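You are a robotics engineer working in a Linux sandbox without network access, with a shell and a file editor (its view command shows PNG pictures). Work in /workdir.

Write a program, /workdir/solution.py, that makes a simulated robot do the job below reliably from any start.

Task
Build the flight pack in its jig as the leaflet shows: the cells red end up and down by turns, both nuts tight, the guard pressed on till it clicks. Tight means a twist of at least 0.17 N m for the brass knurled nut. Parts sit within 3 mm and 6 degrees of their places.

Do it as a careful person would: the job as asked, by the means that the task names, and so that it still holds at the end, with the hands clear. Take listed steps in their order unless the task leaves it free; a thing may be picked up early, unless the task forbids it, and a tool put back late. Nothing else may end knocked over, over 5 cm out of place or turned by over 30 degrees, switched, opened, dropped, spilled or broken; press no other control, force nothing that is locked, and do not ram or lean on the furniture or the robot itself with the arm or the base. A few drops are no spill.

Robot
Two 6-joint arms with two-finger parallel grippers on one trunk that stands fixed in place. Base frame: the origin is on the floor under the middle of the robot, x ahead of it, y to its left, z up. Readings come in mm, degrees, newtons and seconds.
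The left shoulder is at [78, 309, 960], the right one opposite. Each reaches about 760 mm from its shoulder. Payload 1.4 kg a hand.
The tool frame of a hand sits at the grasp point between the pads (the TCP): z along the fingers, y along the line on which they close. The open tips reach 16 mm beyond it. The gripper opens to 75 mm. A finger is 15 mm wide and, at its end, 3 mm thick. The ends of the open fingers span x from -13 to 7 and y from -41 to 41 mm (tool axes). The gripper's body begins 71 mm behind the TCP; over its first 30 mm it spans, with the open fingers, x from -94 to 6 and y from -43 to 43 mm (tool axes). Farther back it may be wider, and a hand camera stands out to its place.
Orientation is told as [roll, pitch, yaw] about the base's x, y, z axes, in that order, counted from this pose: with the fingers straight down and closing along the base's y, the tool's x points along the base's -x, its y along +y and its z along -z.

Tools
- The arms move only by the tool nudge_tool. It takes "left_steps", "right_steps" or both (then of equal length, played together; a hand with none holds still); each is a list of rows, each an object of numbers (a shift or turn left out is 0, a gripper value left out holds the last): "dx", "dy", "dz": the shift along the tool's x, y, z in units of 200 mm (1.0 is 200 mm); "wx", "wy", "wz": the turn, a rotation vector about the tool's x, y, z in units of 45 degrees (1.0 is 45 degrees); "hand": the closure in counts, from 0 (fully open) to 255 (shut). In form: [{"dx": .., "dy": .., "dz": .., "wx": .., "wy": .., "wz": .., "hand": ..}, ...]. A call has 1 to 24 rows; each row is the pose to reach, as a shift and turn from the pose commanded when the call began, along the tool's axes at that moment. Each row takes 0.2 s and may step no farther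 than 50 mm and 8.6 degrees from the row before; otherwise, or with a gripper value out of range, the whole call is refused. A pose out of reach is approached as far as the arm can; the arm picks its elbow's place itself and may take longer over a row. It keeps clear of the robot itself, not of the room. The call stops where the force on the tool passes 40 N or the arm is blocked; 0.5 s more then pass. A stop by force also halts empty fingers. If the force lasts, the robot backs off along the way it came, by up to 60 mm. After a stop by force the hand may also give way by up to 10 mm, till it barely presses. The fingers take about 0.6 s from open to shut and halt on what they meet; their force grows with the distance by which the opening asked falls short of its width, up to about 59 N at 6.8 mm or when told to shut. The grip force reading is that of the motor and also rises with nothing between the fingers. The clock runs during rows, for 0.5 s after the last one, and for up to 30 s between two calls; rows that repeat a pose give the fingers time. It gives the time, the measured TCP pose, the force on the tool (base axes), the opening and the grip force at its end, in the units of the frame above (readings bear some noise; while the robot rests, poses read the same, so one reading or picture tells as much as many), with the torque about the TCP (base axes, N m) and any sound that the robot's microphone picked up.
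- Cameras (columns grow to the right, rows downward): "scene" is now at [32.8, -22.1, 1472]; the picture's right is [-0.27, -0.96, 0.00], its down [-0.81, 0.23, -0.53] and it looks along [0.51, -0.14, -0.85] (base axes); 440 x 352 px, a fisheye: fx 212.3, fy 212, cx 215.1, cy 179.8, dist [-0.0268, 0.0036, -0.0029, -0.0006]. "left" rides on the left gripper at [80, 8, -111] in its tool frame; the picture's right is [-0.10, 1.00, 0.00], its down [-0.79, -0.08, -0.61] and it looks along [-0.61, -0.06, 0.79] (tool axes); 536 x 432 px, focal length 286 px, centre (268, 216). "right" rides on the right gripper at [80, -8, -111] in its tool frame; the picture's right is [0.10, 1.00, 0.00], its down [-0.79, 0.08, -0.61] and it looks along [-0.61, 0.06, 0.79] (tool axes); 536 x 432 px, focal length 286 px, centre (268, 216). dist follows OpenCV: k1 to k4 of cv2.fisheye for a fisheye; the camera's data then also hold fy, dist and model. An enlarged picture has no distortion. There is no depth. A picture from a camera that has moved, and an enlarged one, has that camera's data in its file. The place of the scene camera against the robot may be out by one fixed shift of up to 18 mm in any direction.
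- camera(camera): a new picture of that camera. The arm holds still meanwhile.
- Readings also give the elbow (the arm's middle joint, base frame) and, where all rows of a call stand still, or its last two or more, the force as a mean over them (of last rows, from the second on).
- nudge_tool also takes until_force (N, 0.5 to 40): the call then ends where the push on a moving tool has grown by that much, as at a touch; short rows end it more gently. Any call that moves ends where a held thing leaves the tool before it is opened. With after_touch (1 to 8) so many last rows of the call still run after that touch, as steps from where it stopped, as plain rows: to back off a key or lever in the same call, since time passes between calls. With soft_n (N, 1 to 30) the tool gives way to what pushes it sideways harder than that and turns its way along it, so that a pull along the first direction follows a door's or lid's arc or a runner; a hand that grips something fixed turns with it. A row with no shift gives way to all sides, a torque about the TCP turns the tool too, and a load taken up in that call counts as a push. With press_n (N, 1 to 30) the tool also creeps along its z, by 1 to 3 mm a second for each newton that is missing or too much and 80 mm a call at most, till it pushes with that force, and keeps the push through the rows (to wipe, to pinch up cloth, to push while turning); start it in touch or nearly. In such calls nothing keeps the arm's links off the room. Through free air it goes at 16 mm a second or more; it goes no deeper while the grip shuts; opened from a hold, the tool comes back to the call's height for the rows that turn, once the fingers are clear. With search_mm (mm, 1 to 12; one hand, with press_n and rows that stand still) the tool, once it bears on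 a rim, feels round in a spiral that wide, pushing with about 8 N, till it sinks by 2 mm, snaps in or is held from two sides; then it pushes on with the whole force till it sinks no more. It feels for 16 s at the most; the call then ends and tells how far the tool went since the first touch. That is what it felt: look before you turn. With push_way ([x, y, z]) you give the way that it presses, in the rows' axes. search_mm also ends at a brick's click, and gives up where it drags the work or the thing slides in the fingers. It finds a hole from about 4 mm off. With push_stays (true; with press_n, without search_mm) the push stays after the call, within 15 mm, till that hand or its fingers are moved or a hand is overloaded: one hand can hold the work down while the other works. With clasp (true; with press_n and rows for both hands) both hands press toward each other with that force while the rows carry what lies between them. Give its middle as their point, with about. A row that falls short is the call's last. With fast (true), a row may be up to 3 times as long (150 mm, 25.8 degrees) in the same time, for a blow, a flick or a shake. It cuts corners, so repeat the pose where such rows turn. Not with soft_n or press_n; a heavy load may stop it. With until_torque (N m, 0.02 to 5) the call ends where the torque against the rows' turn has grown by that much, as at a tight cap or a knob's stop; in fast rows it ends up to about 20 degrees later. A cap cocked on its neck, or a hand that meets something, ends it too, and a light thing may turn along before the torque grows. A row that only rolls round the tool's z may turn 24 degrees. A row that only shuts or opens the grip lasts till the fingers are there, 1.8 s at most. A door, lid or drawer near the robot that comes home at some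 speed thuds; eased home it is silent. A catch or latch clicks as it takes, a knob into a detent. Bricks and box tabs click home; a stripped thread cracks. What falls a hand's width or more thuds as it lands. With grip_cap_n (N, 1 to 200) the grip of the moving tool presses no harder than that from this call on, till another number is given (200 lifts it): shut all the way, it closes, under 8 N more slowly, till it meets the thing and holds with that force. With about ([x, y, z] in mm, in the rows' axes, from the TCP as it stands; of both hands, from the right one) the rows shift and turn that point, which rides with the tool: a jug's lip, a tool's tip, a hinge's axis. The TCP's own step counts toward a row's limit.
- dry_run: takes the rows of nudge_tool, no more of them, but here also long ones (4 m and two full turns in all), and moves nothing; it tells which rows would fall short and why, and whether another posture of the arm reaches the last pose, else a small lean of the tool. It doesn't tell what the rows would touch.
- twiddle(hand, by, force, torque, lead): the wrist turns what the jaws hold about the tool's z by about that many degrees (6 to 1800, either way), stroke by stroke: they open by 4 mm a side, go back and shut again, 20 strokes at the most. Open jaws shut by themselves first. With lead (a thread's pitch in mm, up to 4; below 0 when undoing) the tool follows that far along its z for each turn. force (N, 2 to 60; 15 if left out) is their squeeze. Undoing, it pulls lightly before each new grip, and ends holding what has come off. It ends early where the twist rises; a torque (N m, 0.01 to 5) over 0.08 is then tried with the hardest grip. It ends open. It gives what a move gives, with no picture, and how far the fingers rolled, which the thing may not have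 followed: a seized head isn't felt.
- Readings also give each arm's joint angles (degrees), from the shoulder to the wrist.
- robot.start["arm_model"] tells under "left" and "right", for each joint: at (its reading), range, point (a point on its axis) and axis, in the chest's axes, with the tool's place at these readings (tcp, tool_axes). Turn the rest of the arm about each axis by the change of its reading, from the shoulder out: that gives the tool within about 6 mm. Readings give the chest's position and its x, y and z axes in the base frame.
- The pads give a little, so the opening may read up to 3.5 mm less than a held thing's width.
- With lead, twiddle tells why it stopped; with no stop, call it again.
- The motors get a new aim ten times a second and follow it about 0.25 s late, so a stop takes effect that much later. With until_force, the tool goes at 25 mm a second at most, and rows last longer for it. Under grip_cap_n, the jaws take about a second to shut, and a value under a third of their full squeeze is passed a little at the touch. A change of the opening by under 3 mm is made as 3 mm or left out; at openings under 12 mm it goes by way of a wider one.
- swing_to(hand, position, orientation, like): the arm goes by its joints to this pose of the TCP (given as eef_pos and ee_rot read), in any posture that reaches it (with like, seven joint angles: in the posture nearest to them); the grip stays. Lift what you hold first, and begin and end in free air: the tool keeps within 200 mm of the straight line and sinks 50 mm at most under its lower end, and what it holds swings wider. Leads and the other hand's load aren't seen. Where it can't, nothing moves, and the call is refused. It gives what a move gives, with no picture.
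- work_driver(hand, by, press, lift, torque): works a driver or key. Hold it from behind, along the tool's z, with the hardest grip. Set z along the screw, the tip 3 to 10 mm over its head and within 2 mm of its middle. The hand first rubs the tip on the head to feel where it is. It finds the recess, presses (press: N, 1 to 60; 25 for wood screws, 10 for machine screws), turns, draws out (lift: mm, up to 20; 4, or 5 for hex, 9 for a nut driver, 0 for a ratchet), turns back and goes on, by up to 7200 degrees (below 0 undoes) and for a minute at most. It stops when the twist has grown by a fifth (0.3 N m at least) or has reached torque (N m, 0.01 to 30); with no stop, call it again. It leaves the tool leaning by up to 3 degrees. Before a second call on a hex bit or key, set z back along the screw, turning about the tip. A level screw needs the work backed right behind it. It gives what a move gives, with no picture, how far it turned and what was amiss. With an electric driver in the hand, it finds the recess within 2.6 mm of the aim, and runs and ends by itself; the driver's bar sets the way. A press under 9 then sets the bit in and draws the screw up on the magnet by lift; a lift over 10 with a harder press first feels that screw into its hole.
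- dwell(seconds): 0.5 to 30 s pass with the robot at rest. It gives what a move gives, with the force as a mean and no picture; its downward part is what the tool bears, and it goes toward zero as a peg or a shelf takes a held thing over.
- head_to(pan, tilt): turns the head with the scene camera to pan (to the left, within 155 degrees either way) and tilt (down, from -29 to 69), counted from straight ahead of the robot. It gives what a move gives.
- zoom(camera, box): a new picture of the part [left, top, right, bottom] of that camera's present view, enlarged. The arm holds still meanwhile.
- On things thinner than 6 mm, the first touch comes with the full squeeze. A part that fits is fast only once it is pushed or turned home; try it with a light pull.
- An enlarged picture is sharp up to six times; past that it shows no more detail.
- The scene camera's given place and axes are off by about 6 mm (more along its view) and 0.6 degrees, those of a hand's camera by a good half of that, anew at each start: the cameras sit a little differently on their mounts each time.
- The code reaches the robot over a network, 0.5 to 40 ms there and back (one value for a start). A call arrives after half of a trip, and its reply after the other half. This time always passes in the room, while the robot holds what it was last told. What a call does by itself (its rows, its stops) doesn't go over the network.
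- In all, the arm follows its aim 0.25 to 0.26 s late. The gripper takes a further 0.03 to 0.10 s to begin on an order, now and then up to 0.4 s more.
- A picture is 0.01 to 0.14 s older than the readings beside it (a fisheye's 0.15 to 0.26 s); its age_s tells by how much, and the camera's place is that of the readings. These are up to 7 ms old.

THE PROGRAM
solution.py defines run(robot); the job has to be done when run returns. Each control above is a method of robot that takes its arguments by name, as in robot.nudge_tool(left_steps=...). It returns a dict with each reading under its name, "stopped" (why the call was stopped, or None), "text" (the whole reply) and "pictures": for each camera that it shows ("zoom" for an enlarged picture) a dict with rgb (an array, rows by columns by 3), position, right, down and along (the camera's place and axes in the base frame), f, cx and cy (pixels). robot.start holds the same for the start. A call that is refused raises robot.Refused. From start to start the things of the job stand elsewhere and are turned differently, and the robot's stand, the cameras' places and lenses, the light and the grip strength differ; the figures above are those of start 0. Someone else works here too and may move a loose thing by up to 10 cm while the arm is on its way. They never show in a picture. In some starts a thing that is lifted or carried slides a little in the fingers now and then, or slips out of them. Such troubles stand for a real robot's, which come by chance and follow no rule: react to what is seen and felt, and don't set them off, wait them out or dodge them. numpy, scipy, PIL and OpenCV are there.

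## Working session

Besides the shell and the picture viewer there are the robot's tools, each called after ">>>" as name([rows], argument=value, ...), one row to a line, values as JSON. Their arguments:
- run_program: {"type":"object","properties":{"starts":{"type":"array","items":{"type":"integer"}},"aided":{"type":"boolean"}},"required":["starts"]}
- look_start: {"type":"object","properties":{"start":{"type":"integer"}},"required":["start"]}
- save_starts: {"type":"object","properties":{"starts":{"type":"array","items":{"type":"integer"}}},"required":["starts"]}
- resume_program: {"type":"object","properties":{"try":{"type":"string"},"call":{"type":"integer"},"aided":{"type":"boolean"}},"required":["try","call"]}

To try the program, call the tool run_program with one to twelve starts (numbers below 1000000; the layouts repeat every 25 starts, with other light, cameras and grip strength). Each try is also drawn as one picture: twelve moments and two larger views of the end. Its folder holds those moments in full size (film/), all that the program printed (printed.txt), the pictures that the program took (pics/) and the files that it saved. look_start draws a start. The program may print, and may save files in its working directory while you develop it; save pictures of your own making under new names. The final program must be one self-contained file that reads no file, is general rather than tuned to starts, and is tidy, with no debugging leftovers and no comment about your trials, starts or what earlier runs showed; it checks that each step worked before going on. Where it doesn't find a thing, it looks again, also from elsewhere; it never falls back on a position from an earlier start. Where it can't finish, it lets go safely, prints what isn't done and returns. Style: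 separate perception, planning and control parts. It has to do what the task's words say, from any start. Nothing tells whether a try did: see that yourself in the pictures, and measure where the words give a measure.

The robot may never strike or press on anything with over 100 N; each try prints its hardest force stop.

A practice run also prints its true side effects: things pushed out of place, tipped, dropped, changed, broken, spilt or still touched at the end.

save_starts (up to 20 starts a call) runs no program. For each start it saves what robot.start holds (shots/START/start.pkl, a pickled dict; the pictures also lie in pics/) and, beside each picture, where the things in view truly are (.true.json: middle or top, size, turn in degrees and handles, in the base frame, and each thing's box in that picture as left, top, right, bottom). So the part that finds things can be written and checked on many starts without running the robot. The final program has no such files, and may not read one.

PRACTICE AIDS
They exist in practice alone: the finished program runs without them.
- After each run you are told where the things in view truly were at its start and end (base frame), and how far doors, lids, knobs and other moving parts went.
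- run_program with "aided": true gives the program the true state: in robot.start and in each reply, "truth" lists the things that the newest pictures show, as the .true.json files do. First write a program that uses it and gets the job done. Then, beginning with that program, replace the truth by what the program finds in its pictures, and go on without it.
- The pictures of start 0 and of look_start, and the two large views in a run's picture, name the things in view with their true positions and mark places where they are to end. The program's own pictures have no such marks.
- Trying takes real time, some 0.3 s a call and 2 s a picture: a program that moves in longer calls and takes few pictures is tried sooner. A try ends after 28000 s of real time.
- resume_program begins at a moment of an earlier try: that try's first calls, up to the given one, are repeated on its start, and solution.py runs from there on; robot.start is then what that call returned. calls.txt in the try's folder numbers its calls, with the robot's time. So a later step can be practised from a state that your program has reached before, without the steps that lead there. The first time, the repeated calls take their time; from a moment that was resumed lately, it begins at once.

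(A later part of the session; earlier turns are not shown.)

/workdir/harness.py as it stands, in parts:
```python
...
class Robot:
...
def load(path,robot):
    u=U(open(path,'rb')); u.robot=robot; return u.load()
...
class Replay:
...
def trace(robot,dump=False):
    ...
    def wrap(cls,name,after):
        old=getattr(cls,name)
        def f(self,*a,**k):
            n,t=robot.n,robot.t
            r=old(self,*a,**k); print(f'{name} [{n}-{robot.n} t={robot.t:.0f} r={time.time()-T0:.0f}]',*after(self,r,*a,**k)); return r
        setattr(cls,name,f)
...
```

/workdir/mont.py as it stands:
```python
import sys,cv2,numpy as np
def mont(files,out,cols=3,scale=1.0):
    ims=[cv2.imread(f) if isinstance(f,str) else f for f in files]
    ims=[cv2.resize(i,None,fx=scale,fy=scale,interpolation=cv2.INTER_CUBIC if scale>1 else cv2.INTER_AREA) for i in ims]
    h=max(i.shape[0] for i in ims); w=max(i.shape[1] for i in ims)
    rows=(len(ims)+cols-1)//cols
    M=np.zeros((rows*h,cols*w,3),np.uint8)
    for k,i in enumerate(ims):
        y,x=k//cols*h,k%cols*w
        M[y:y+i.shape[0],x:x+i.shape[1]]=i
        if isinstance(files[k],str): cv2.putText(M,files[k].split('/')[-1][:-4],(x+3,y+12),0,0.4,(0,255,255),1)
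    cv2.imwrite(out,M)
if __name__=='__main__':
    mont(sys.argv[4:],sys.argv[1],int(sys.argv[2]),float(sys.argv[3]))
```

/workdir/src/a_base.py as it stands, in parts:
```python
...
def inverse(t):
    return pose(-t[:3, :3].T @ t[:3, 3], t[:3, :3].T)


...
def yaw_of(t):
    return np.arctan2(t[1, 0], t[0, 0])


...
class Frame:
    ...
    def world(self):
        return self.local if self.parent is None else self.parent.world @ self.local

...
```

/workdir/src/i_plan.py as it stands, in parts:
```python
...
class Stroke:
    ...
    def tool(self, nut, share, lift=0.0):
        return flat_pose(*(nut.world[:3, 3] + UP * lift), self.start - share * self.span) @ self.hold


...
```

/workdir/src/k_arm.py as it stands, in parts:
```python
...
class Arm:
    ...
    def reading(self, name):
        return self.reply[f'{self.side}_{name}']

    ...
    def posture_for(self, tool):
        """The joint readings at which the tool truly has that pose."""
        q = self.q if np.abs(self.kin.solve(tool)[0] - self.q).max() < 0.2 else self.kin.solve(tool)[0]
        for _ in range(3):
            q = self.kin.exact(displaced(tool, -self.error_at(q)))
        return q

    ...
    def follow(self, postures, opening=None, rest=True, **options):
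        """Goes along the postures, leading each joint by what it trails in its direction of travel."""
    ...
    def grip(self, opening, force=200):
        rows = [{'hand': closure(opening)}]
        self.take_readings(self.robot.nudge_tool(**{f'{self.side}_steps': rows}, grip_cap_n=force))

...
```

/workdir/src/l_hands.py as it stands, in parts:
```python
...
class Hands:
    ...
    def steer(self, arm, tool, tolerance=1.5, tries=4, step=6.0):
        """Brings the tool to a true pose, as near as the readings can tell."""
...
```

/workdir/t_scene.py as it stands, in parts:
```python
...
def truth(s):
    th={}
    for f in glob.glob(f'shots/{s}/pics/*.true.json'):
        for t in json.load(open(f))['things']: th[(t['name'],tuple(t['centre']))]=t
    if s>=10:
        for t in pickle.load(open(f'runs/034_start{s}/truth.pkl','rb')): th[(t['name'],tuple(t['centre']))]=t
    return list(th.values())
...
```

```bash
cd /workdir; cat harness.py eng.py t_scene.py t_plan.py; cat /tmp/exp_guard.py; cat solution.py
```

```text
import sys,time,pickle,copyreg,io,numpy as np,cv2
sys.path.insert(0,'/workdir')
import eng
from mont import mont
T0=time.time(); E=eng.load(); VERB=int(open('/workdir/verb').read())
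class Robot:
    def __init__(s,robot,base=0): s.r=robot; s.n=base; s.start=robot.start; s.Refused=robot.Refused; s.last=robot.start; s.truth=robot.start.get('truth'); s.log=[]; s.keep=None; s.t=robot.start.get('time_s',0)
    def __getattr__(s,n):
        def f(**k):
            r=getattr(s.r,n)(**k); s.n+=1; s.t=r.get('time_s',s.t)
            if r.get('stopped') or 'ound' in r.get('text','') or 'heard' in r.get('text',''): print('!!',s.n,n,r.get('stopped'),[l for l in r['text'].split('\n') if 'ound' in l or 'heard' in l or 'top' in l])
            if r.get('truth'): s.truth=r['truth']
            if s.keep is not None: s.keep.append(r)
            s.log.append((s.n,n,k,{a:b for a,b in r.items() if a!='pictures'})); return r
        return f
class P(pickle.Pickler):
    def persistent_id(s,o):
        if isinstance(o,Robot): return ('robot',)
        for k,v in E.SHAPES.items():
            if o is v: return ('shape',k)
class U(pickle.Unpickler):
    def persistent_load(s,p): return s.robot if p[0]=='robot' else E.SHAPES[p[1]]
def save(robot,obj,tag=''):
    with open(f'ck_{robot.n:04d}{tag}.pkl','wb') as f: P(f).dump(obj)
    print('checkpoint',robot.n,tag)
def load(path,robot):
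    u=U(open(path,'rb')); u.robot=robot; return u.load()
def show(fit,name,scale=1):
    ims=[eng.draw(E,v,fit.targets,fit.bodies,scale) for v in fit.views]; mont(ims,name+'.jpg',len(ims))
def tw(a,b):
    d=E.displacement(a,b); return np.r_[d[:3],d[3:]/E.DEG]
import zlib
def dumps(obj):
    f=io.BytesIO(); P(f).dump(obj); return f.getvalue()
def loads(b,robot):
    u=U(io.BytesIO(b)); u.robot=robot; return u.load()
class Replay:
    def __init__(s,replies): s.replies=list(replies)
    def __getattr__(s,n): return lambda **k: s.replies.pop(0)
def reload_obs(path):
    blob,replies,truth=pickle.loads(zlib.decompress(open(path,'rb').read()))
    return loads(blob,Replay(replies))+(truth,)
def trace_observe(robot,dump=False):
    old=E.Hands.observe
    def observe(self,arm,focus,loose,*a,**k):
        t0=arm.tool.world; b0={b:b.local for b in loose}
        if dump: blob=dumps((self,arm,focus,loose,k)); robot.keep=[]
        c=time.process_time()
        fit=old(self,arm,focus,loose,*a,**k); c=time.process_time()-c
        if dump: open('obs%04d.pkl'%robot.n,'wb').write(zlib.compress(pickle.dumps((blob,robot.keep,robot.truth)),1)); robot.keep=None
        if VERB: print('  obs',robot.n,'tool',tw(t0,arm.tool.world),*['%s %s sup %.2f/%d'%(b.name,(E.twist_between(b0[b],b.local)/np.repeat([1,E.DEG],3)).round(1),*fit.support(b)) for b in loose],'%.1fs'%c)
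        show(fit,'o%04d'%robot.n); return fit
    E.Hands.observe=observe
def trace(robot,dump=False):
    D=np.repeat([1,E.DEG],3); trace_observe(robot,dump)
    def wrap(cls,name,after):
        old=getattr(cls,name)
        def f(self,*a,**k):
            n,t=robot.n,robot.t
            r=old(self,*a,**k); print(f'{name} [{n}-{robot.n} t={robot.t:.0f} r={time.time()-T0:.0f}]',*after(self,r,*a,**k)); return r
        setattr(cls,name,f)
    sm=lambda self,r,arm,seat,*a,**k:(r if r is not None else '',(seat.miss(seat.part.world)/D).round(1),'F',arm.reading('contact_force'))
    for n in('bring','swing','lower','engage','press_home'): wrap(E.Hands,n,sm)
    wrap(E.Hands,'align',lambda self,r,arm,seat,*a,**k:(seat.landing(arm)[0],'h %.1f'%(seat.height-seat.entry)))
    wrap(E.Hands,'take',lambda self,r,part,plan:(part.name,plan.arm.side,'w',plan.arm.opening,'cost %.1f'%plan.cost,'lean %.0f/%.0f'%tuple(np.degrees(np.arccos(-t[2,2])) for t in(plan.take_tool,plan.leave_tool))))
    wrap(E.Hands,'rock',lambda *a:())
import types,glob,sys,numpy as np,cv2
np.set_printoptions(precision=2,suppress=True,linewidth=200)
def load(files=None):
    E=types.ModuleType('E'); sys.modules['E']=E
    for f in sorted(glob.glob('/workdir/src/*.py')):
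        if files is None or f.split('/')[-1][0] in files: exec(compile(open(f).read(),f,'exec'),E.__dict__)
    return E
def draw(E,view,targets,bodies,scale=2,edges=None):
    im=cv2.resize(np.ascontiguousarray(view.raw[:,:,::-1]),None,fx=scale,fy=scale,interpolation=cv2.INTER_CUBIC)
    e=E.Edges(view,targets,bodies)
    if len(e):
        e.search(3); o,t=e.choose(np.zeros(len(e)),1.5)
        for p,tt,w in zip(e.pixels,t,e.weight):
            c=((p+0.5)*scale-0.5)*16
            cv2.circle(im,(int(c[0]),int(c[1])),int(16*(1.2 if w>0.3 else 0.6)),(0,255,0) if tt>0.16 else (255,0,255),-1,cv2.LINE_AA,4)
    return im
import eng,pickle,numpy as np,cv2,glob,json,time,sys
from mont import mont
from ortho import ortho
E=eng.load('abcdefg')
def truth(s):
    th={}
    for f in glob.glob(f'shots/{s}/pics/*.true.json'):
        for t in json.load(open(f))['things']: th[(t['name'],tuple(t['centre']))]=t
    if s>=10:
        for t in pickle.load(open(f'runs/034_start{s}/truth.pkl','rb')): th[(t['name'],tuple(t['centre']))]=t
    return list(th.values())
NM=dict(cell='lithium cell',shell='cell shell',spacer='orange spacer frame',board='green contact board',cover='blue pack cover',nut='brass knurled nut',guard='red connector guard')
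ims=[];ST={}
for s in map(int,sys.argv[1:]):
    L=pickle.load(open(f'runs/{"006" if s<10 else "034"}_start{s}/survey.pkl','rb'))
    sc=E.Scene(None); g=E.camera_pose(L[1]); sc.head=E.Frame(E.pose(g[:3,3])); sc.camera=E.Frame(E.pose(axes=g[:3,:3]),sc.head)
    views=[E.View(p,sc.camera) for p in L[1:]]
    sc.overview=lambda:(views,E.Map(views,(300,-600),(770,600)))
    t0=time.time(); sc.survey(); T=truth(s)
    pickle.dump(([(b.name,b.world) for b in sc.bodies],sc.walls,sc.leaflet.world,sc.camera.world),open(f'/tmp/scene{s}.pkl','wb'))
    for v in views:
        gr=E.image_grid(v,1); _,mat,_,lev,own=E.cast(sc.bodies,v.camera.world[:3,3],v.rays(gr).reshape(-1,3))
        key=(own*100+mat*2+lev).reshape(gr.shape[:2]).astype(np.float32); inner=(cv2.erode(key,np.ones((3,3)))==cv2.dilate(key,np.ones((3,3)))).ravel()
        rgb=v.rgb.reshape(-1,3)
        for k in np.unique(key):
            m=(key.ravel()==k)&inner
            if k>=0 and m.sum()>4:
                b=sc.bodies[int(k//100)]; ST.setdefault((b.name+('v' if b.world[2,2]<0 else ''),E.MATERIALS[int(k%100//2)],int(k%2)),[]).append(np.median(rgb[m],0))
    rows=[]
    for b in sc.bodies:
        c=[t for t in T if t['name']==NM.get(b.name)]
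        if c:
            t=min(c,key=lambda t:np.linalg.norm(t['centre']-b.centre))
            rows.append((b.name,b.centre-t['centre'],E.wrap(E.yaw_of(b.world)-t['yaw']*E.DEG,2*np.pi/(E.SYMMETRY[b.name] or 1e9))/E.DEG,E.tilt_of(b.world)/E.DEG-t['tilt']))
    m=np.median([r[1] for r in rows],0)
    print(s,'%.1fs'%(time.time()-t0),len(sc.bodies),'off',m,[(r[0],(r[1]-m).round(1).tolist(),round(r[2]),round(r[3])) for r in rows if np.abs(r[1]-m).max()>2.5 or abs(r[2])>2 or abs(r[3])>2])
    o=ortho([dict(p,position=sc.camera.world[:3,3],right=sc.camera.world[:3,0],down=sc.camera.world[:3,1],along=sc.camera.world[:3,2]) for p in L[1:]],z=740,res=2.5,x0=300,x1=850,y0=-750,y1=750)[:,:,::-1].copy()
    px=lambda p:(int((750-p[1])/2.5),int((850-p[0])/2.5))
    for w in sc.walls: cv2.line(o,px(E.apply(w,(0,-500,0))),px(E.apply(w,(0,500,0))),(0,255,255),1)
    cv2.line(o,px(E.apply(sc.leaflet.world,(-220,0,0))),px(E.apply(sc.leaflet.world,(220,0,0))),(0,0,255),1)
    ims.append(o)
mont(ims,'/tmp/m.png',2)

import eng,pickle,numpy as np,cv2,glob,json,time,sys
E=eng.load('abcdefghik')
class R: pass
def desc(t):
    if t is None: return None
    f=lambda T,o:'(l%d y%d rm%d op%d)'%(np.degrees(np.arcsin(-T[2,0])),np.degrees(np.arctan2(-T[0,1],T[1,1])),np.degrees(t.arm.kin.solve(T)[1]),o-t.width)
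    return '%s %.1f %s %s x%d'%(t.arm.side[0],t.cost,f(t.take_tool,t.take_opening),f(t.leave_tool,t.leave_opening),E.apply(t.hold,E.TIP)[0])
def scene(s):
    r=R(); r.start=pickle.load(open(f'shots/{s}/start.pkl','rb')); arms=[E.Arm(r,h) for h in('left','right')]
    B,walls,leaf,cam=pickle.load(open(f'/tmp/scene{s}.pkl','rb'))
    sc=E.Scene(None); sc.bodies=[E.Body(n,E.SHAPES[n],w) for n,w in B]; sc.walls=walls; sc.leaflet=E.Body('leaflet',E.SHAPES['leaflet'],leaf)
    sc.front=sc.bodies[0].world[0,3]-190
    return sc,arms
if __name__=='__main__':
  rng=np.random.default_rng(0)
  for s in map(int,sys.argv[1:]):
    sc,arms=scene(s)
    S=sc.named('jig')[0].world@E.pose((0,0,6)); print('start',s,S[:2,3].round())
    cells=sorted(sc.named('cell'),key=lambda c:-c.world[2,2])
    steps=[(sc.named('shell')[0],S,25)]+[(c,S@E.pose((E.POCKETS[k],0,4))@E.resting('cell',E.OVER if k%2 else E.UPRIGHT),76) for c,k in zip(cells,(0,2,4,1,3,5) if len(cells)==6 else (0,2,1,3,5))]
    steps+=[(sc.named(n)[0],S@E.pose((0,0,z)),111-z) for n,z in(('spacer',55),('board',69),('cover',71))]+[(n,S@E.pose((x,0,81)),30) for n,x in zip(sc.named('nut'),E.POSTS)]+[(sc.named('guard')[0],S@E.pose((26,0,81)),26)]
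    for b,goal,rise in steps:
        t0=time.time(); G=E.Stop(b.name,goal,rise,E.Surroundings(sc,[b],[E.Body(b.name,b.shape,goal)]),1.5)
        for leg in range(4):
            src=E.Stop(b.name,b.world,30,E.Surroundings(sc))
            t=E.plan_transfer(arms,src,G)
            if t is None or t.cost>9:
                v=E.plan_by_way_of(arms,src,E.table_stops(sc,b,250,rng),G,0,t.cost if t else np.inf)
                print('  ',b.name,b.world[:2,3].round(),round(E.yaw_of(b.world)/E.DEG),'direct',desc(t),'via',desc(v),v and (v.target.place[:2,3].round(),round(E.yaw_of(v.target.place)/E.DEG)),'%.1fs'%(time.time()-t0))
                if v: b.local=v.target.place; continue
            break
        b.local=goal
import sys; sys.path.insert(0,'/workdir')
from harness import *
D=np.repeat([1,E.DEG],3)
def run(robot):
    robot=Robot(robot,770); trace(robot)
    J,seat1,st1=load('/workdir/runs/026_start1/ck_0770.pkl',robot); H=J.hands
    arm=st1.arm; J.done.append(seat1.part); shell=J.done[0]
    tr=lambda n:[(t['centre'],t['yaw'],t['tilt']) for t in robot.truth if n in t['name']]
    arm.follow(arm.line(E.shifted(arm.tool.world,E.UP*25)))
    try:
        seat,plan=J.fetch(J.loose('guard'),shell,E.pose((26,0,81)),7.4,0.6,26); a=plan.arm; save(robot,(J,seat1,st1,seat,plan))
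        def look(tag):
            H.observe(a,seat.focus,{seat.part:E.spread(1,1)},head=True)
            print(tag,(seat.miss(seat.part.world)/D).round(1),'F',a.reading('contact_force'),a.reading('ft_torque'),tr('guard'),tr('board'))
        for k in range(3):
            H.align(a,seat); H.swing(a,seat,seat.entry-6); look('landed')
            if seat.height<6.5: break
            H.rock(a); look('rocked')
            if seat.height<6.5: break
            a.follow(a.line(seat.tool_at(seat.entry+8)))
        for f,rows in ((13,5),(15,2),(16.5,2),(18,2),(10,4),(30,4),(10,4),(24,10)):
            try: a.push(seat.part.centre,f,rows)
            except E.Trouble as e: print({k:v for k,v in a.reply.items() if k.startswith('hea') or k.startswith('stop')})
            look(f)
        r=robot.nudge_tool(**{a.side+'_steps':[{}]*15},press_n=26,push_way=(a.read[:3,:3].T@-E.UP).tolist()); a.take_readings(r); print(r['text'][-400:]); look('press_n')
        r=robot.swing_to(hand=a.side,position=a.reading('eef_pos'),orientation=a.reading('ee_rot'),like=a.reading('joint angles')); a.take_readings(r); a.command=a.read
        a.push(seat.part.centre,0); H.release(a,shell,plan.leave_opening,30); look('free')
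    except E.Trouble as e:
        print('TROUBLE',e); return
    arm=st1.arm; nut=seat1.part; H.reach_nut(st1,seat1); tight=0
    for f in (10,10,10,10,10,10,20,20,30,45,59):
        if tight and f==10: continue
        H.steer(arm,st1.tool(nut,0),2.2); arm.grip(0,f); out=[]
        if abs(arm.opening-21)>2: print('bad grip',arm.opening); break
        try:
            if tight==1:
                arm.follow([arm.posture_for(st1.tool(nut,s,-1.5)) for s in np.linspace(0,1,18)[1:]],until_torque=0.25)
            else:
                for a,b in ((0,.2),(.2,.4),(.4,.6))[:3] if tight else ((0,.5),(.5,1)):
                    arm.follow([arm.posture_for(st1.tool(nut,s,-1.5)) for s in np.linspace(a,b,int((b-a)*17)+2)[1:]],rest=False)
                    out.append((arm.reading('ft_torque')[2],arm.reading('grasp_force'),arm.opening,tr('nut')[0][1]))
        except E.Trouble as e: out.append((arm.reading('ft_torque')[2],'stop'))
        print(f,out,tr('nut'),robot.t)
        if tight or out[-1][0]>0.18 or out[-1][1]=='stop': tight+=1
        at=(E.wrap(st1.start-E.yaw_of(arm.tool.world@E.inverse(st1.hold))-1)+1)/st1.span
        arm.follow([arm.q]*3+[arm.posture_for(st1.tool(nut,*s)) for s in [(at,5),*((x,10) for x in np.linspace(at,0,int(at*17)+2)),(0,6),(0,3),(0,.5)]],36)
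import sys; sys.path.insert(0,'/workdir')
from harness import *
def run(robot):
    robot=Robot(robot); robot.keep=[]
    J=E.Job(robot)
    for arm in J.hands.arms: arm.travel([arm.park_posture]); arm.parked=True
    J.scene.aim_head(); views,_=J.scene.overview()
    pics=[p for r in robot.keep for p in r.get('pictures',{}).values()]
    pickle.dump(pics[-4:],open('survey.pkl','wb')); pickle.dump(robot.truth,open('truth.pkl','wb'))
```

```bash
cd /workdir; ls runs/031_start1 | head -30; tail -30 runs/031_start1/printed.txt; tail -5 runs/031_start1/calls.txt | cut -c1-300; echo; tail -22 runs/028_start1/printed.txt; echo; tail -20 runs/032_start1/printed.txt; tail -20 runs/033_start1/printed.txt
```

```text
calls.txt
ck_0817.pkl
film
film.png
o0777.jpg
o0783.jpg
o0786.jpg
o0789.jpg
o0793.jpg
o0798.jpg
o0802.jpg
o0806.jpg
o0810.jpg
o0814.jpg
o0821.jpg
o0825.jpg
o0831.jpg
o0849.jpg
o0869.jpg
o0889.jpg
pics
printed.txt
solution.py
10 h 3.17 T [-0.09, -0.04, 0.04] Fz 2.5 w 20.7 20.7 [([526.0, 5.0, 834.0], 106.0, 0), ([526.0, -145.0, 836.0], -71.0, 0)] 1180.6 8 back [-2.7  0.2 -7.5]
10 h 3.17 T [-0.05, 0.0, 0.03] Fz 0.6 w 20.7 20.7 [([526.0, 5.0, 834.0], 106.0, 0), ([526.0, -145.0, 836.0], 109.0, 0)] 1201.0 7 back [-0.7 -0.4 -0.9]
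10 h 3.17 T [-0.09, -0.03, 0.08] Fz -2.4 w 20.7 20.7 [([526.0, 4.0, 834.0], 106.0, 0), ([526.0, -146.0, 835.0], -71.0, 0)] 1217.6 5 back [ 0.1 -0.1 -2.1]
10 h 2.80 T [-0.01, -0.01, 0.07] Fz -0.6 w 21.1 21.1 [([526.0, 4.0, 834.0], 106.0, 0), ([526.0, -146.0, 835.0], 109.0, 0)] 1235.0 8 back [2.1 0.6 3.7]
10 h 2.80 T [-0.07, -0.04, 0.02] Fz 0.1 w 20.7 20.7 [([526.0, 4.0, 834.0], 106.0, 0), ([526.0, -146.0, 835.0], -71.0, 0)] 1255.4 7 back [-0.5 -1.2 -1.5]
10 h 2.80 T [-0.05, -0.03, 0.04] Fz -0.6 w 21.1 21.1 [([526.0, 4.0, 834.0], 105.0, 0), ([526.0, -146.0, 834.0], 109.0, 0)] 1272.4 5 back [-1.4 -0.6 -1. ]
10 h 2.61 T [-0.01, 0.0, 0.07] Fz -3.4 w 20.7 20.7 [([526.0, 4.0, 834.0], 106.0, 0), ([526.0, -146.0, 834.0], -71.0, 0)] 1289.8 8 back [-1.2  0.3 -4.7]
10 h 2.61 T [-0.04, 0.04, 0.09] Fz -2.6 w 20.7 20.7 [([526.0, 4.0, 834.0], 106.0, 0), ([526.0, -146.0, 833.0], 109.0, 0)] 1308.5 6 back [1.2 1.6 3. ]
10 h 2.61 T [-0.05, -0.02, 0.11] Fz 4.7 w 21.1 21.1 [([526.0, 4.0, 834.0], 105.0, 0), ([526.0, -146.0, 833.0], -71.0, 0)] 1330.8 9 back [-0.2 -0.6  0.7]
!! 908 nudge_tool stopped in row 21 (right hand): the held thing left the tool; the commanded pose is now the measured one ['stopped in row 21 (right hand): the held thing left the tool; the commanded pose is now the measured one']
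Traceback (most recent call last):
  File "solution.py", line 19, in run
    wind(st,seat,10,k%3==0 or seat.height<2)
    ~~~~^^^^^^^^^^^^^^^^^^^^^^^^^^^^^^^^^^^^
  File "solution.py", line 16, in wind
    n=robot.n; tz=H.wind(st,seat,f,look); r=H.end_reply; s=st.arm.side
                  ~~~~~~^^^^^^^^^^^^^^^^
  File "/workdir/src/l_hands.py", line 221, in wind
    arm.follow([arm.posture_for(stroke.tool(nut, share, -1.5)) for share in shares[1:]], rest=False)
    ~~~~~~~~~~^^^^^^^^^^^^^^^^^^^^^^^^^^^^^^^^^^^^^^^^^^^^^^^^^^^^^^^^^^^^^^^^^^^^^^^^^^^^^^^^^^^^^^
  File "/workdir/src/k_arm.py", line 166, in follow
    self.send(commands + commands[-1:], opening)
    ~~~~~~~~~^^^^^^^^^^^^^^^^^^^^^^^^^^^^^^^^^^^
  File "/workdir/src/k_arm.py", line 134, in send
    raise Trouble(self.reply['stopped'])
E.Trouble: stopped in row 21 (right hand): the held thing left the tool; the commanded pose is now the measured one
904 1322.5 s nudge_tool
905 1327.9 s nudge_tool
906 1330.8 s nudge_tool
907 1332.5 s nudge_tool
908 1337.5 s nudge_tool

align [836-851 t=1125] [-0.58 -0.27  0.   -0.    0.2   0.  ] h 7.6
swing [851-852 t=1128]  [-0.7 -0.8  5.3 -0.1  0.5  0.9] F [-0.1, 0.4, 0.2]
align [856-863 t=1134] [ 0.35 -0.3   0.   -0.13  0.03  0.  ] h 6.2
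swing [863-864 t=1137]  [ 0.7 -0.7  3.3 -0.7  0.   0.1] F [-2.2, -0.9, 0.8]
engage [800-867 t=1137]  [ 0.3 -0.7  3.9 -0.7 -0.1  0.1] F [-2.2, -0.9, 0.8]
lower [867-867 t=1137] True [ 0.3 -0.7  3.9 -0.7 -0.1  0.1] F [-2.2, -0.9, 0.8]
press_home [867-871 t=1139]  [ 0.3  0.1 -0.4 -0.2  0.2 -0.1] F [1.8, -0.1, 2.9]
[([525.0, 4.0, 834.0], 106.0, 0), ([525.0, -146.0, 838.0], -78.0, 0)]
checkpoint 874 
right span 180.0 lean 9.999999999999975
h 4.12 Tz 0.04 w 21.6 21.1 [([525.0, 5.0, 834.0], 106.0, 0), ([526.0, -145.0, 837.0], 108.0, 0)] 1175.6 10 back [ 2.49  1.57  7.72  0.55 -0.83 -0.07]
h 4.12 Tz 0.04 w 20.7 20.7 [([526.0, 5.0, 834.0], 106.0, 0), ([526.0, -145.0, 837.0], -72.0, 0)] 1198.2 10 back [ 0.38 -0.93  0.1  -0.03  0.23 -0.04]
h 3.72 Tz 0.07 w 20.7 20.7 [([526.0, 5.0, 834.0], 106.0, 0), ([526.0, -145.0, 837.0], 109.0, 0)] 1216.1 10 back [-3.39 -0.43 -1.75 -0.08  0.79 -0.08]
h 3.72 Tz 0.0 w 20.7 20.7 [([526.0, 5.0, 834.0], 106.0, 0), ([526.0, -145.0, 836.0], -71.0, 0)] 1234.6 8 back [ 1.16  1.19  1.84  0.08 -0.31  0.15]
h 3.06 Tz 0.01 w 20.9 20.9 [([526.0, 4.0, 834.0], 105.0, 0), ([525.0, -146.0, 836.0], 109.0, 0)] 1256.0 12 back [-1.84 -1.3  -2.68 -0.17  0.67 -0.05]
h 3.06 Tz 0.03 w 20.7 20.9 [([526.0, 4.0, 834.0], 105.0, 0), ([525.0, -146.0, 835.0], -71.0, 0)] 1274.6 8 back [ 0.99  0.14  1.63  0.22 -0.18 -0.03]
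h 2.20 Tz 0.04 w 20.7 20.7 [([526.0, 4.0, 834.0], 105.0, 0), ([525.0, -146.0, 835.0], 109.0, 0)] 1292.6 10 back [-0.84  0.06 -1.72 -0.14  0.39 -0.11]
h 2.20 Tz 0.04 w 21.1 21.1 [([526.0, 4.0, 834.0], 105.0, 0), ([525.0, -146.0, 835.0], -71.0, 0)] 1309.8 7 back [ 1.45  0.98  2.97  0.19 -0.33  0.16]
h 1.56 Tz 0.03 w 20.7 20.7 [([526.0, 4.0, 834.0], 105.0, 0), ([525.0, -146.0, 834.0], 109.0, 0)] 1332.2 13 back [-0.44  0.04  1.74  0.09  0.11  0.05]
h 0.93 Tz 0.0 w 20.7 20.7 [([526.0, 4.0, 834.0], 105.0, 0), ([525.0, -146.0, 834.0], -71.0, 0)] 1349.9 10 back [-0.17 -0.23  0.21 -0.05  0.01  0.14]
h 0.45 Tz 0.03 w 20.7 20.7 [([526.0, 4.0, 834.0], 106.0, 0), ([526.0, -146.0, 833.0], 109.0, 0)] 1367.4 10 back [-2.85 -0.65 -0.64 -0.39  0.47 -0.24]
checkpoint 990 

take [771-801 t=1085 r=69] guard left w 20.1 cost 6.7 lean 45/45
bring [801-807 t=1101 r=104]  [ 0.3 -0.5  9.3 -0.1  0.1  0. ] F [-1.8, 0.3, -0.7]
checkpoint 807 
align [807-830 t=1114 r=147] [0.24 0.57 0.   0.02 0.19 0.12] h 6.3
swing [830-831 t=1117 r=154]  [-1.  -0.3  0.7 -0.3  0.9  0.4] F [-1.5, 2.1, 1.3]
landed [-0.6 -0.5  1.8 -0.1  0.8  0.4] F [-1.5, 2.1, 1.3] [-0.01, 0.01, -0.02] [([524.0, -96.0, 836.0], -89.0, 1)] [([525.0, -71.0, 825.0], -90.0, 0)]
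5 [-0.5 -0.5  1.7 -0.2  0.8  0.4] F [-0.9, 1.5, 3.7] [0.0, -0.08, -0.02] [([524.0, -96.0, 836.0], -89.0, 1)] [([525.0, -70.0, 825.0], -90.0, 0)]
9 [-0.7 -0.8  1.6 -0.3  0.8  0.4] F [2.4, -1.5, 9.1] [0.0, -0.07, 0.0] [([524.0, -96.0, 836.0], -89.0, 1)] [([525.0, -70.0, 825.0], -90.0, 0)]
13 [-0.6 -0.6  1.4 -0.2  0.7  0.4] F [-0.2, 0.3, 13.1] [-0.01, -0.11, -0.02] [([525.0, -96.0, 836.0], -89.0, 1)] [([525.0, -71.0, 825.0], -90.0, 0)]
!! 847 nudge_tool stopped in row 7 (left hand): the arm was blocked (hand on something outside); the commanded pose is now the measured one ['heard: snap', 'stops so far: 1', 'stopped in row 7 (left hand): the arm was blocked (hand on something outside); the commanded pose is now the measured one']
TROUBLE stopped in row 7 (left hand): the arm was blocked (hand on something outside); the commanded pose is now the measured one
take [771-792 t=1070 r=45] guard left w 20.1 cost 6.7 lean 45/45
!! 793 nudge_tool stopped in row 15 (left hand): the held thing left the tool; the commanded pose is now the measured one ['heard: thud', 'stopped in row 15 (left hand): the held thing left the tool; the commanded pose is now the measured one']
TROUBLE stopped in row 15 (left hand): the held thing left the tool; the commanded pose is now the measured one
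```

```bash
cd /workdir; cat verb; cat > solution.py <<'EOF'
import sys; sys.path.insert(0,'/workdir')
from harness import *
D=np.repeat([1,E.DEG],3)
def run(robot):
    robot=Robot(robot,770); trace(robot)
    J,seat1,st1=load('/workdir/runs/026_start1/ck_0770.pkl',robot); H=J.hands
    arm=st1.arm; J.done.append(seat1.part); shell=J.done[0]
    tr=lambda n:[(t['centre'],t['yaw'],t['tilt']) for t in robot.truth if n in t['name']]
    nut=seat1.part; tight=0
    for f in (10,10,10,10,10,10,10,10,15,15,25,25,40,59):
        if tight>=2 and f==10: continue
        H.steer(arm,st1.tool(nut,0),2.2); arm.grip(0,f); out=[]
        if abs(arm.opening-21)>2: print('bad grip',arm.opening); break
        t0=arm.reading('ft_torque')[2]
        try:
            if tight in (3,5):
                arm.follow([arm.posture_for(st1.tool(nut,s,-1.5)) for s in np.linspace(0,1,25)[1:]],until_torque=0.25)
            else:
                for a,b in ((0,.1),(.1,.2),(.2,.3),(.3,.5)) if tight else ((0,.5),(.5,1)):
                    arm.follow([arm.posture_for(st1.tool(nut,s,-1.5)) for s in np.linspace(a,b,int((b-a)*17)+2)[1:]],rest=False)
                    out.append((arm.reading('ft_torque')[2],arm.reading('grasp_force'),arm.opening,tr('nut')[0][1]))
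        except E.Trouble as e: out.append((arm.reading('ft_torque')[2],'stop'))
        at=(E.wrap(st1.start-E.yaw_of(arm.tool.world@E.inverse(st1.hold))-1)+1)/st1.span
        robot.camera(camera='scene')
        print(f,t0,out,'at %.2f'%at,tr('nut')[:2],tr('cover'),tr('shell'),robot.t)
        if tight or (out and (out[-1][0]>0.18 or out[-1][1]=='stop')): tight+=1
        arm.follow([arm.q]*3+[arm.posture_for(st1.tool(nut,*s)) for s in [(at,5),*((x,10) for x in np.linspace(at,0,int(at*17)+2)),(0,6),(0,3),(0,.5)]],36)
    print(robot.truth)
EOF
```

```text
0
```

>>> resume_program(try="026_start1", call=770, aided=true)

```text
start 1: the program ran to its end; ended at 1264 s after 110 calls; force stops 0; side effects: pack cover is still touched; picture: runs/035_start1/film.png
truly, at the start (base frame, mm): cell shell middle [388.0, -329.0, 786.0], turned -90.0 degrees; lithium cell middle [478.0, 164.0, 776.0], turned -90.0 degrees; lithium cell middle [478.0, 216.0, 776.0], turned -90.0 degrees; lithium cell middle [534.0, 113.0, 776.0], turned -90.0 degrees; lithium cell middle [534.0, 216.0, 776.0], turned -90.0 degrees; lithium cell middle [478.0, 112.0, 776.0], turned -90.0 degrees; orange spacer frame middle [456.0, -311.0, 745.0], turned -90.0 degrees; green contact board middle [623.0, -288.0, 750.0], turned -31.0 degrees; blue pack cover middle [398.0, -81.0, 745.0], turned -68.0 degrees; brass knurled nut middle [428.0, 72.0, 746.0], turned 86.0 degrees; brass knurled nut middle [413.0, 194.0, 746.0], turned -107.0 degrees; red connector guard middle [446.0, 288.0, 747.0], turned -82.0 degrees
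truly, at the end (base frame, mm): cell shell middle [525.0, -71.0, 792.0], turned -90.0 degrees; lithium cell middle [526.0, -60.0, 782.0], turned 179.0 degrees; lithium cell middle [525.0, -81.0, 782.0], turned -100.0 degrees; lithium cell middle [525.0, -17.0, 782.0], turned -68.0 degrees; lithium cell middle [526.0, -38.0, 782.0], turned -150.0 degrees; orange spacer frame middle [525.0, -71.0, 806.0], turned 90.0 degrees; green contact board middle [525.0, -69.0, 835.0], turned -90.0 degrees; blue pack cover middle [525.0, -70.0, 833.0], turned -90.0 degrees; brass knurled nut middle [525.0, 4.0, 832.0], turned -154.0 degrees; flight pack leaflet middle [730.0, -52.0, 885.0], turned -88.0 degrees
 793.0], -90.0, 0)] 1213.7
!! 858 nudge_tool stopped in row 9 (left hand): the torque grew by the amount asked; the commanded pose is now the measured one ['stopped in row 9 (left hand): the torque grew by the amount asked; the commanded pose is now the measured one']
25 0.0 [(-0.02, 'stop')] at 0.26 [([526.0, 5.0, 832.0], -154.0, 0)] [([525.0, -69.0, 833.0], -90.0, 10)] [([526.0, -70.0, 793.0], -90.0, 0)] 1226.2
!! 866 nudge_tool stopped in row 4 (left hand): the held thing left the tool; the commanded pose is now the measured one ['stopped in row 4 (left hand): the held thing left the tool; the commanded pose is now the measured one']
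40 0.23 [(0.04, 'stop')] at 0.09 [([526.0, 4.0, 832.0], -154.0, 0)] [([525.0, -69.0, 834.0], -91.0, 12)] [([526.0, -71.0, 792.0], -90.0, 0)] 1239.9
59 -0.01 [(0.31, 52.3, 21.8, -154.0), (-0.02, 52.2, 20.7, -154.0), (0.8, 51.9, 20.7, -155.0), (0.05, 51.5, 20.6, -154.0)] at 0.50 [([525.0, 5.0, 832.0], -154.0, 0)] [([524.0, -69.0, 833.0], -91.0, 10)] [([525.0, -70.0, 793.0], -90.0, 0)] 1258.2
[{'name': 'cell shell', 'centre': [525.0, -71.0, 792.0], 'size': [168.0, 27.0, 93.0], 'yaw': -90.0, 'tilt': 0, 'foot_top_z': [746.0, 839.0]}, {'name': 'lithium cell', 'centre': [526.0, -60.0, 782.0], 'size': [18.0, 18.0, 65.0], 'yaw': 179.0, 'tilt': 0, 'foot_top_z': [750.0, 815.0]}, {'name': 'lithium cell', 'centre': [525.0, -81.0, 782.0], 'size': [18.0, 18.0, 65.0], 'yaw': -100.0, 'tilt': 180, 'foot_top_z': [750.0, 815.0]}, {'name': 'lithium cell', 'centre': [525.0, -17.0, 782.0], 'size': [18.0, 18.0, 65.0], 'yaw': -68.0, 'tilt': 0, 'foot_top_z': [750.0, 815.0]}, {'name': 'lithium cell', 'centre': [526.0, -38.0, 782.0], 'size': [18.0, 18.0, 65.0], 'yaw': -150.0, 'tilt': 180, 'foot_top_z': [750.0, 815.0]}, {'name': 'orange spacer frame', 'centre': [525.0, -71.0, 806.0], 'size': [168.0, 27.0, 10.0], 'yaw': 90.0, 'tilt': 0, 'foot_top_z': [801.0, 811.0]}, {'name': 'green contact board', 'centre': [525.0, -69.0, 835.0], 'size': [168.0, 27.0, 20.0], 'yaw': -90.0, 'tilt': 10, 'foot_top_z': [811.0, 860.0]}, {'name': 'blue pack cover', 'centre': [525.0, -70.0, 833.0], 'size': [168.0, 27.0, 10.0], 'yaw': -90.0, 'tilt': 10, 'foot_top_z': [813.0, 852.0]}, {'name': 'brass knurled nut', 'centre': [525.0, 4.0, 832.0], 'size': [23.0, 23.0, 13.0], 'yaw': -154.0, 'tilt': 0, 'foot_top_z': [826.0, 839.0]}, {'name': 'flight pack leaflet', 'centre': [730.0, -52.0, 885.0], 'size': [420.0, 136.0, 290.0], 'yaw':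 -88.0, 'tilt': 0, 'foot_top_z': [740.0, 1030.0]}]
```

```bash
cd /workdir; cat runs/035_start1/printed.txt | cut -c1-420 | head -40
```

```text
10 0.02 [(0.08, 7.4, 21.1, 37.0), (0.07, 7.2, 21.1, -31.0)] at 1.00 [([526.0, 5.0, 834.0], -31.0, 0)] [([525.0, -71.0, 822.0], -90.0, 0)] [([526.0, -70.0, 793.0], -90.0, 0)] 1042.2
10 0.0 [(0.09, 14.1, 21.1, -97.0), (0.01, 13.4, 21.1, -165.0)] at 0.99 [([526.0, 5.0, 834.0], -165.0, 0)] [([526.0, -70.0, 822.0], -90.0, 0)] [([526.0, -70.0, 792.0], -90.0, 0)] 1063.9
10 0.02 [(0.06, 12.9, 20.9, 128.0), (0.08, 12.5, 20.7, 60.0)] at 1.00 [([526.0, 4.0, 833.0], 60.0, 0)] [([526.0, -71.0, 822.0], -90.0, 0)] [([526.0, -71.0, 792.0], -90.0, 0)] 1086.9
10 0.02 [(0.05, 12.9, 20.9, -7.0), (0.08, 12.8, 20.9, -74.0)] at 1.00 [([526.0, 4.0, 833.0], -74.0, 0)] [([526.0, -70.0, 824.0], -90.0, 2)] [([526.0, -71.0, 792.0], -90.0, 0)] 1101.3
10 0.03 [(0.07, 13.5, 20.9, -142.0), (0.07, 12.5, 20.7, 150.0)] at 1.00 [([526.0, 5.0, 833.0], 150.0, 0)] [([525.0, -70.0, 828.0], -90.0, 6)] [([526.0, -71.0, 793.0], -90.0, 0)] 1118.1
10 0.04 [(0.13, 12.5, 20.9, 84.0), (0.19, 13.4, 20.9, 17.0)] at 0.99 [([526.0, 5.0, 833.0], 17.0, 0)] [([525.0, -70.0, 830.0], -90.0, 7)] [([526.0, -70.0, 793.0], -90.0, 0)] 1136.8
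!! 823 nudge_tool stopped in row 5 (left hand): the held thing left the tool; the commanded pose is now the measured one ['stopped in row 5 (left hand): the held thing left the tool; the commanded pose is now the measured one']
10 0.09 [(0.15, 10.6, 21.6, 10.0), (0.02, 7.4, 21.4, 11.0), (0.08, 6.3, 20.6, 11.0), (-0.02, 'stop')] at 0.50 [([525.0, 5.0, 833.0], 12.0, 0)] [([524.0, -70.0, 830.0], -90.0, 8)] [([525.0, -70.0, 793.0], -90.0, 0)] 1153.6
15 0.01 [(0.26, 15.7, 21.2, 5.0), (0.19, 16.6, 21.9, 3.0), (0.12, 16.1, 21.9, 3.0), (0.16, 14.7, 20.7, -6.0)] at 0.49 [([526.0, 5.0, 833.0], -6.0, 0)] [([525.0, -70.0, 831.0], -90.0, 9)] [([526.0, -70.0, 792.0], -90.0, 0)] 1175.1
15 -0.02 [] at 1.00 [([526.0, 4.0, 832.0], -69.0, 0)] [([525.0, -69.0, 832.0], -91.0, 10)] [([526.0, -71.0, 792.0], -90.0, 0)] 1195.9
25 0.03 [(0.14, 23.6, 21.2, -82.0), (0.16, 23.6, 21.2, -95.0), (0.13, 24.0, 21.2, -108.0), (0.32, 25.7, 21.8, -129.0)] at 0.49 [([527.0, 5.0, 832.0], -129.0, 0)] [([525.0, -68.0, 835.0], -91.0, 12)] [([526.0, -70.0, 793.0], -90.0, 0)] 1213.7
!! 858 nudge_tool stopped in row 9 (left hand): the torque grew by the amount asked; the commanded pose is now the measured one ['stopped in row 9 (left hand): the torque grew by the amount asked; the commanded pose is now the measured one']
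25 0.0 [(-0.02, 'stop')] at 0.26 [([526.0, 5.0, 832.0], -154.0, 0)] [([525.0, -69.0, 833.0], -90.0, 10)] [([526.0, -70.0, 793.0], -90.0, 0)] 1226.2
!! 866 nudge_tool stopped in row 4 (left hand): the held thing left the tool; the commanded pose is now the measured one ['stopped in row 4 (left hand): the held thing left the tool; the commanded pose is now the measured one']
40 0.23 [(0.04, 'stop')] at 0.09 [([526.0, 4.0, 832.0], -154.0, 0)] [([525.0, -69.0, 834.0], -91.0, 12)] [([526.0, -71.0, 792.0], -90.0, 0)] 1239.9
59 -0.01 [(0.31, 52.3, 21.8, -154.0), (-0.02, 52.2, 20.7, -154.0), (0.8, 51.9, 20.7, -155.0), (0.05, 51.5, 20.6, -154.0)] at 0.50 [([525.0, 5.0, 832.0], -154.0, 0)] [([524.0, -69.0, 833.0], -91.0, 10)] [([525.0, -70.0, 793.0], -90.0, 0)] 1258.2
[{'name': 'cell shell', 'centre': [525.0, -71.0, 792.0], 'size': [168.0, 27.0, 93.0], 'yaw': -90.0, 'tilt': 0, 'foot_top_z': [746.0, 839.0]}, {'name': 'lithium cell', 'centre': [526.0, -60.0, 782.0], 'size': [18.0, 18.0, 65.0], 'yaw': 179.0, 'tilt': 0, 'foot_top_z': [750.0, 815.0]}, {'name': 'lithium cell', 'centre': [525.0, -81.0, 782.0], 'size': [18.0, 18.0, 65.0], 'yaw': -100.0, 'tilt': 180, 'foot_top_z': [750.0, 
```

View /workdir/runs/035_start1/film.png

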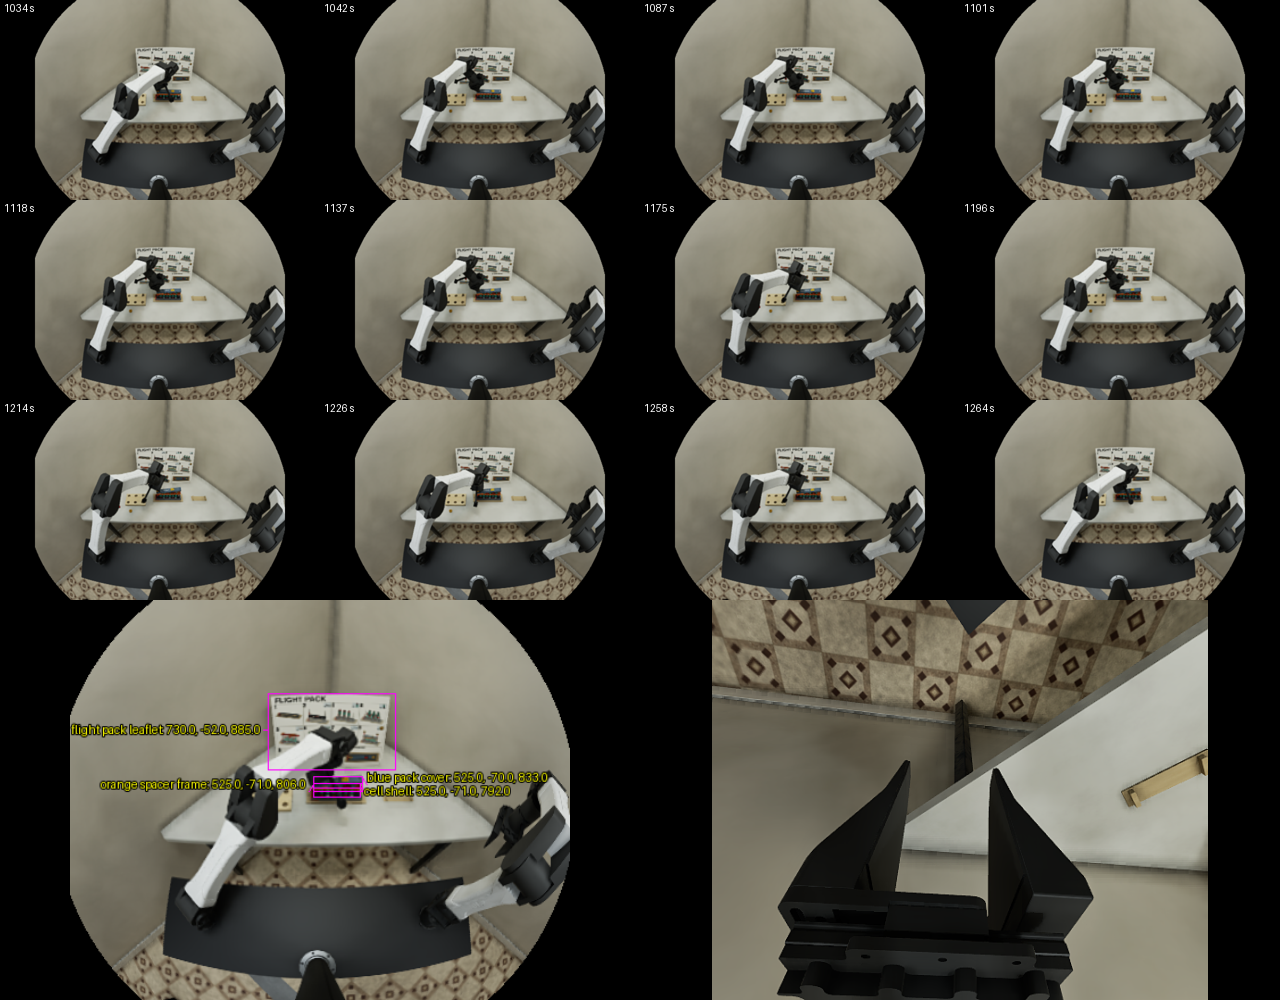

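```bash
cd /workdir; cat runs/026_start1/printed.txt | cut -c1-250 | tail -32; echo; cat runs/027_start1/printed.txt | cut -c1-250 | tail; grep -o "'name': 'brass[^}]*}" -r runs/02[3-9]*/printed.txt | head -5; python - <<'EOF'
import json,glob
for f in sorted(glob.glob('start0/pics/*.json'))[:6]:
    d=json.load(open(f)); print(f, str(d)[:1500])
EOF
```

```text
turned h 3.34 T [0.11, -0.01, 0.07] F [-4.8, 0.4, 0.3] 21.1 13.2 ([525.0, 5.0, 837.0], 104.0, 1) 887.9
   back [-0.4   0.15  2.92 -0.16 -0.3  -0.18]
turned h 2.99 T [0.06, 0.06, 0.05] F [-4.0, 1.7, 0.6] 20.7 12.9 ([525.0, 5.0, 837.0], -30.0, 1) 904.9
   back [ 0.14 -0.48 -1.76 -0.01 -0.01  0.12]
turned h 2.90 T [0.07, 0.01, 0.04] F [-4.3, 1.5, -0.5] 21.1 6.3 ([525.0, 5.0, 836.0], -166.0, 1) 921.8
   back [ 1.39 -2.24  5.09 -0.44 -0.61  0.07]
turned h 2.28 T [0.02, 0.05, 0.03] F [-4.7, 1.3, 1.7] 20.7 12.0 ([525.0, 4.0, 836.0], 59.0, 1) 938.8
   back [ 0.62 -0.16 -5.57  0.31  0.08  0.05]
turned h 1.97 T [0.11, -0.06, 0.08] F [-4.4, -0.1, -0.2] 21.1 10.1 ([525.0, 5.0, 836.0], -76.0, 1) 956.2
   back [ 0.99  0.42  0.48 -0.12  0.15  0.02]
turned h 1.74 T [0.11, 0.0, 0.09] F [-4.7, 1.3, 0.1] 20.9 10.5 ([525.0, 5.0, 835.0], 149.0, 1) 973.9
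   back [ 1.83 -1.18  8.76 -0.6  -0.71 -0.01]
turned h 1.31 T [0.03, -0.03, 0.03] F [-5.3, 1.6, 1.2] 20.4 11.6 ([527.0, 4.0, 835.0], 15.0, 0) 990.9
   back [ 1.61 -1.5   0.55 -0.14 -0.28  0.12]
turned h 1.23 T [0.08, 0.01, 0.05] F [-4.3, 1.3, 0.7] 21.1 10.4 ([526.0, 5.0, 835.0], -120.0, 0) 1008.3
   back [ 0.73 -1.24  4.57 -0.41 -0.4  -0.  ]
turned h 0.74 T [0.08, 0.05, 0.05] F [-3.6, 1.6, 1.1] 20.7 13.4 ([526.0, 4.0, 834.0], 105.0, 0) 1025.4
   back [-1.04 -0.21 -0.12  0.27  0.15 -0.17]
checkpoint 770 
turned h 0.62 T [0.05, -0.01, 0.04] F [-4.6, 0.6, -1.1] 21.1 6.5 ([525.0, 5.0, 834.0], -31.0, 1) 1042.4
   back [ 2.56 -1.98  6.65 -0.62 -0.54 -0.29]
checkpoint 779 
turned h 0.20 T [0.13, -0.01, 0.05] F [-3.6, 1.8, -0.4] 20.7 12.7 ([525.0, 5.0, 834.0], -165.0, 0) 1059.5
   back [ 0.28 -1.08  0.51 -0.19 -0.1   0.3 ]
checkpoint 788 
turned h 0.37 T [0.1, -0.04, 0.11] F [-4.2, 1.2, -0.2] 21.1 13.2 ([525.0, 5.0, 834.0], 60.0, 1) 1076.6
   back [ 0.87 -1.86  5.71 -0.51 -0.43  0.07]
checkpoint 797 
turned h 0.05 T [0.09, 0.01, 0.08] F [-3.8, 1.3, 0.1] 20.7 12.1 ([525.0, 5.0, 833.0], -76.0, 1) 1093.8
   back [ 1.46 -0.56  3.56 -0.21 -0.43  0.07]
checkpoint 806 
checkpoint 806 

[[-0.42 -1.75 -0.5  -0.68 -0.88 -0.67]
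 [ 0.36  1.09  0.46  0.66  0.84  0.66]]
[ 27.9   52.48  44.69  66.41  64.2  -61.77]
runs/023_start1/printed.txt:'name': 'brass knurled nut', 'centre': [525.0, 8.0, 845.0], 'size': [23.0, 23.0, 13.0], 'yaw': 26.0, 'tilt': 0, 'foot_top_z': [839.0, 852.0]}
runs/023_start1/printed.txt:'name': 'brass knurled nut', 'centre': [413.0, 194.0, 746.0], 'size': [23.0, 23.0, 13.0], 'yaw': -107.0, 'tilt': 0, 'foot_top_z': [740.0, 753.0]}
runs/024_start1/printed.txt:'name': 'brass knurled nut', 'centre': [525.0, 8.0, 845.0], 'size': [23.0, 23.0, 13.0], 'yaw': 26.0, 'tilt': 0, 'foot_top_z': [839.0, 852.0]}
runs/029_start1/printed.txt:'name': 'brass knurled nut', 'centre': [418.0, -13.0, 752.0], 'size': [23.0, 23.0, 13.0], 'yaw': 103.0, 'tilt': 104, 'foot_top_z': [736.0, 768.0]}
start0/pics/000_left.json {'position': [205.0, 437.4, 1067.9], 'right': [0.0866, 0.9963, -0.0008], 'down': [0.8011, -0.0692, 0.5945], 'along': [0.5923, -0.0521, -0.8041], 'f': 286.3, 'cx': 268.0, 'cy': 216.0, 'age_s': 0.081}
start0/pics/000_right.json {'position': [211.6, -169.6, 1132.6], 'right': [-0.1013, 0.9948, 0.0122], 'down': [0.7931, 0.0734, 0.6047], 'along': [0.6006, 0.0708, -0.7964], 'f': 286.3, 'cx': 268.0, 'cy': 216.0, 'age_s': 0.085}
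start0/pics/000_scene.json {'position': [32.8, -22.1, 1472.0], 'right': [-0.2699, -0.9629, 0.0], 'down': [-0.8146, 0.2284, -0.5331], 'along': [0.5133, -0.1439, -0.846], 'f': 212.3, 'cx': 215.1, 'cy': 179.8, 'fy': 212.0, 'dist': [-0.0268, 0.0036, -0.0029, -0.0006], 'model': 'fisheye', 'age_s': 0.25}
```

```bash
cd /workdir
python - <<'EOF'
import json,glob,pickle,numpy as np
for s in range(10,20):
    th={}
    for f in glob.glob(f'shots/{s}/pics/*.true.json'):
        for t in json.load(open(f))['things']: th[(t['name'],tuple(t['centre']))]=t
    T=pickle.load(open(f'runs/034_start{s}/truth.pkl','rb'))
    for t in T:
        c=[u for u in th.values() if u['name']==t['name']]
        d=min([np.linalg.norm(np.subtract(u['centre'],t['centre'])) for u in c] or [-1])
        if d>2 or d<0: print(s,t['name'],t['centre'],t['yaw'],t['tilt'],round(d), [u['centre'] for u in c] if s==19 else '')
EOF
time python t_plan.py 0 3 18
```

```text
10 green contact board [641.0, -286.0, 760.0] -105.0 0 -1 
12 green contact board [620.0, -394.0, 761.0] 102.0 8 -1 
17 lithium cell [498.0, 393.0, 776.0] -90.0 180 52 
18 lithium cell [569.0, 148.0, 776.0] -90.0 0 56 
18 lithium cell [569.0, 200.0, 776.0] -90.0 180 52 
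18 green contact board [650.0, -291.0, 760.0] -98.0 0 -1 
start 0 [ 562. -109.]
   cell [566. 179.] 91 direct None via l 5.7 (l20 y-9 rm18 op18) (l20 y-62 rm21 op18) x0 (array([463.,  -4.]), -72) 10.8s
   cover [ 654. -378.] 93 direct None via None None 4.6s
start 3 [556. -46.]
   cell [510. 242.] 90 direct l 9.7 (l49 y39 rm42 op18) (l50 y-70 rm14 op18) x0 via l 4.9 (l0 y-90 rm22 op18) (l0 y59 rm28 op18) x0 (array([439., 101.]), -120) 12.0s
   cover [ 671. -342.] -90 direct None via None None 3.5s
start 18 [557. -41.]
   cell [509. 247.] 90 direct l 9.5 (l49 y9 rm46 op18) (l49 y-70 rm15 op18) x0 via l 5.1 (l0 y69 rm21 op18) (l0 y11 rm21 op18) x0 (array([438.,  92.]), -169) 13.5s
   cover [ 617. -263.] -69 direct None via None None 3.8s
real	1m7.176s
user	1m6.080s
sys	0m0.466s
```

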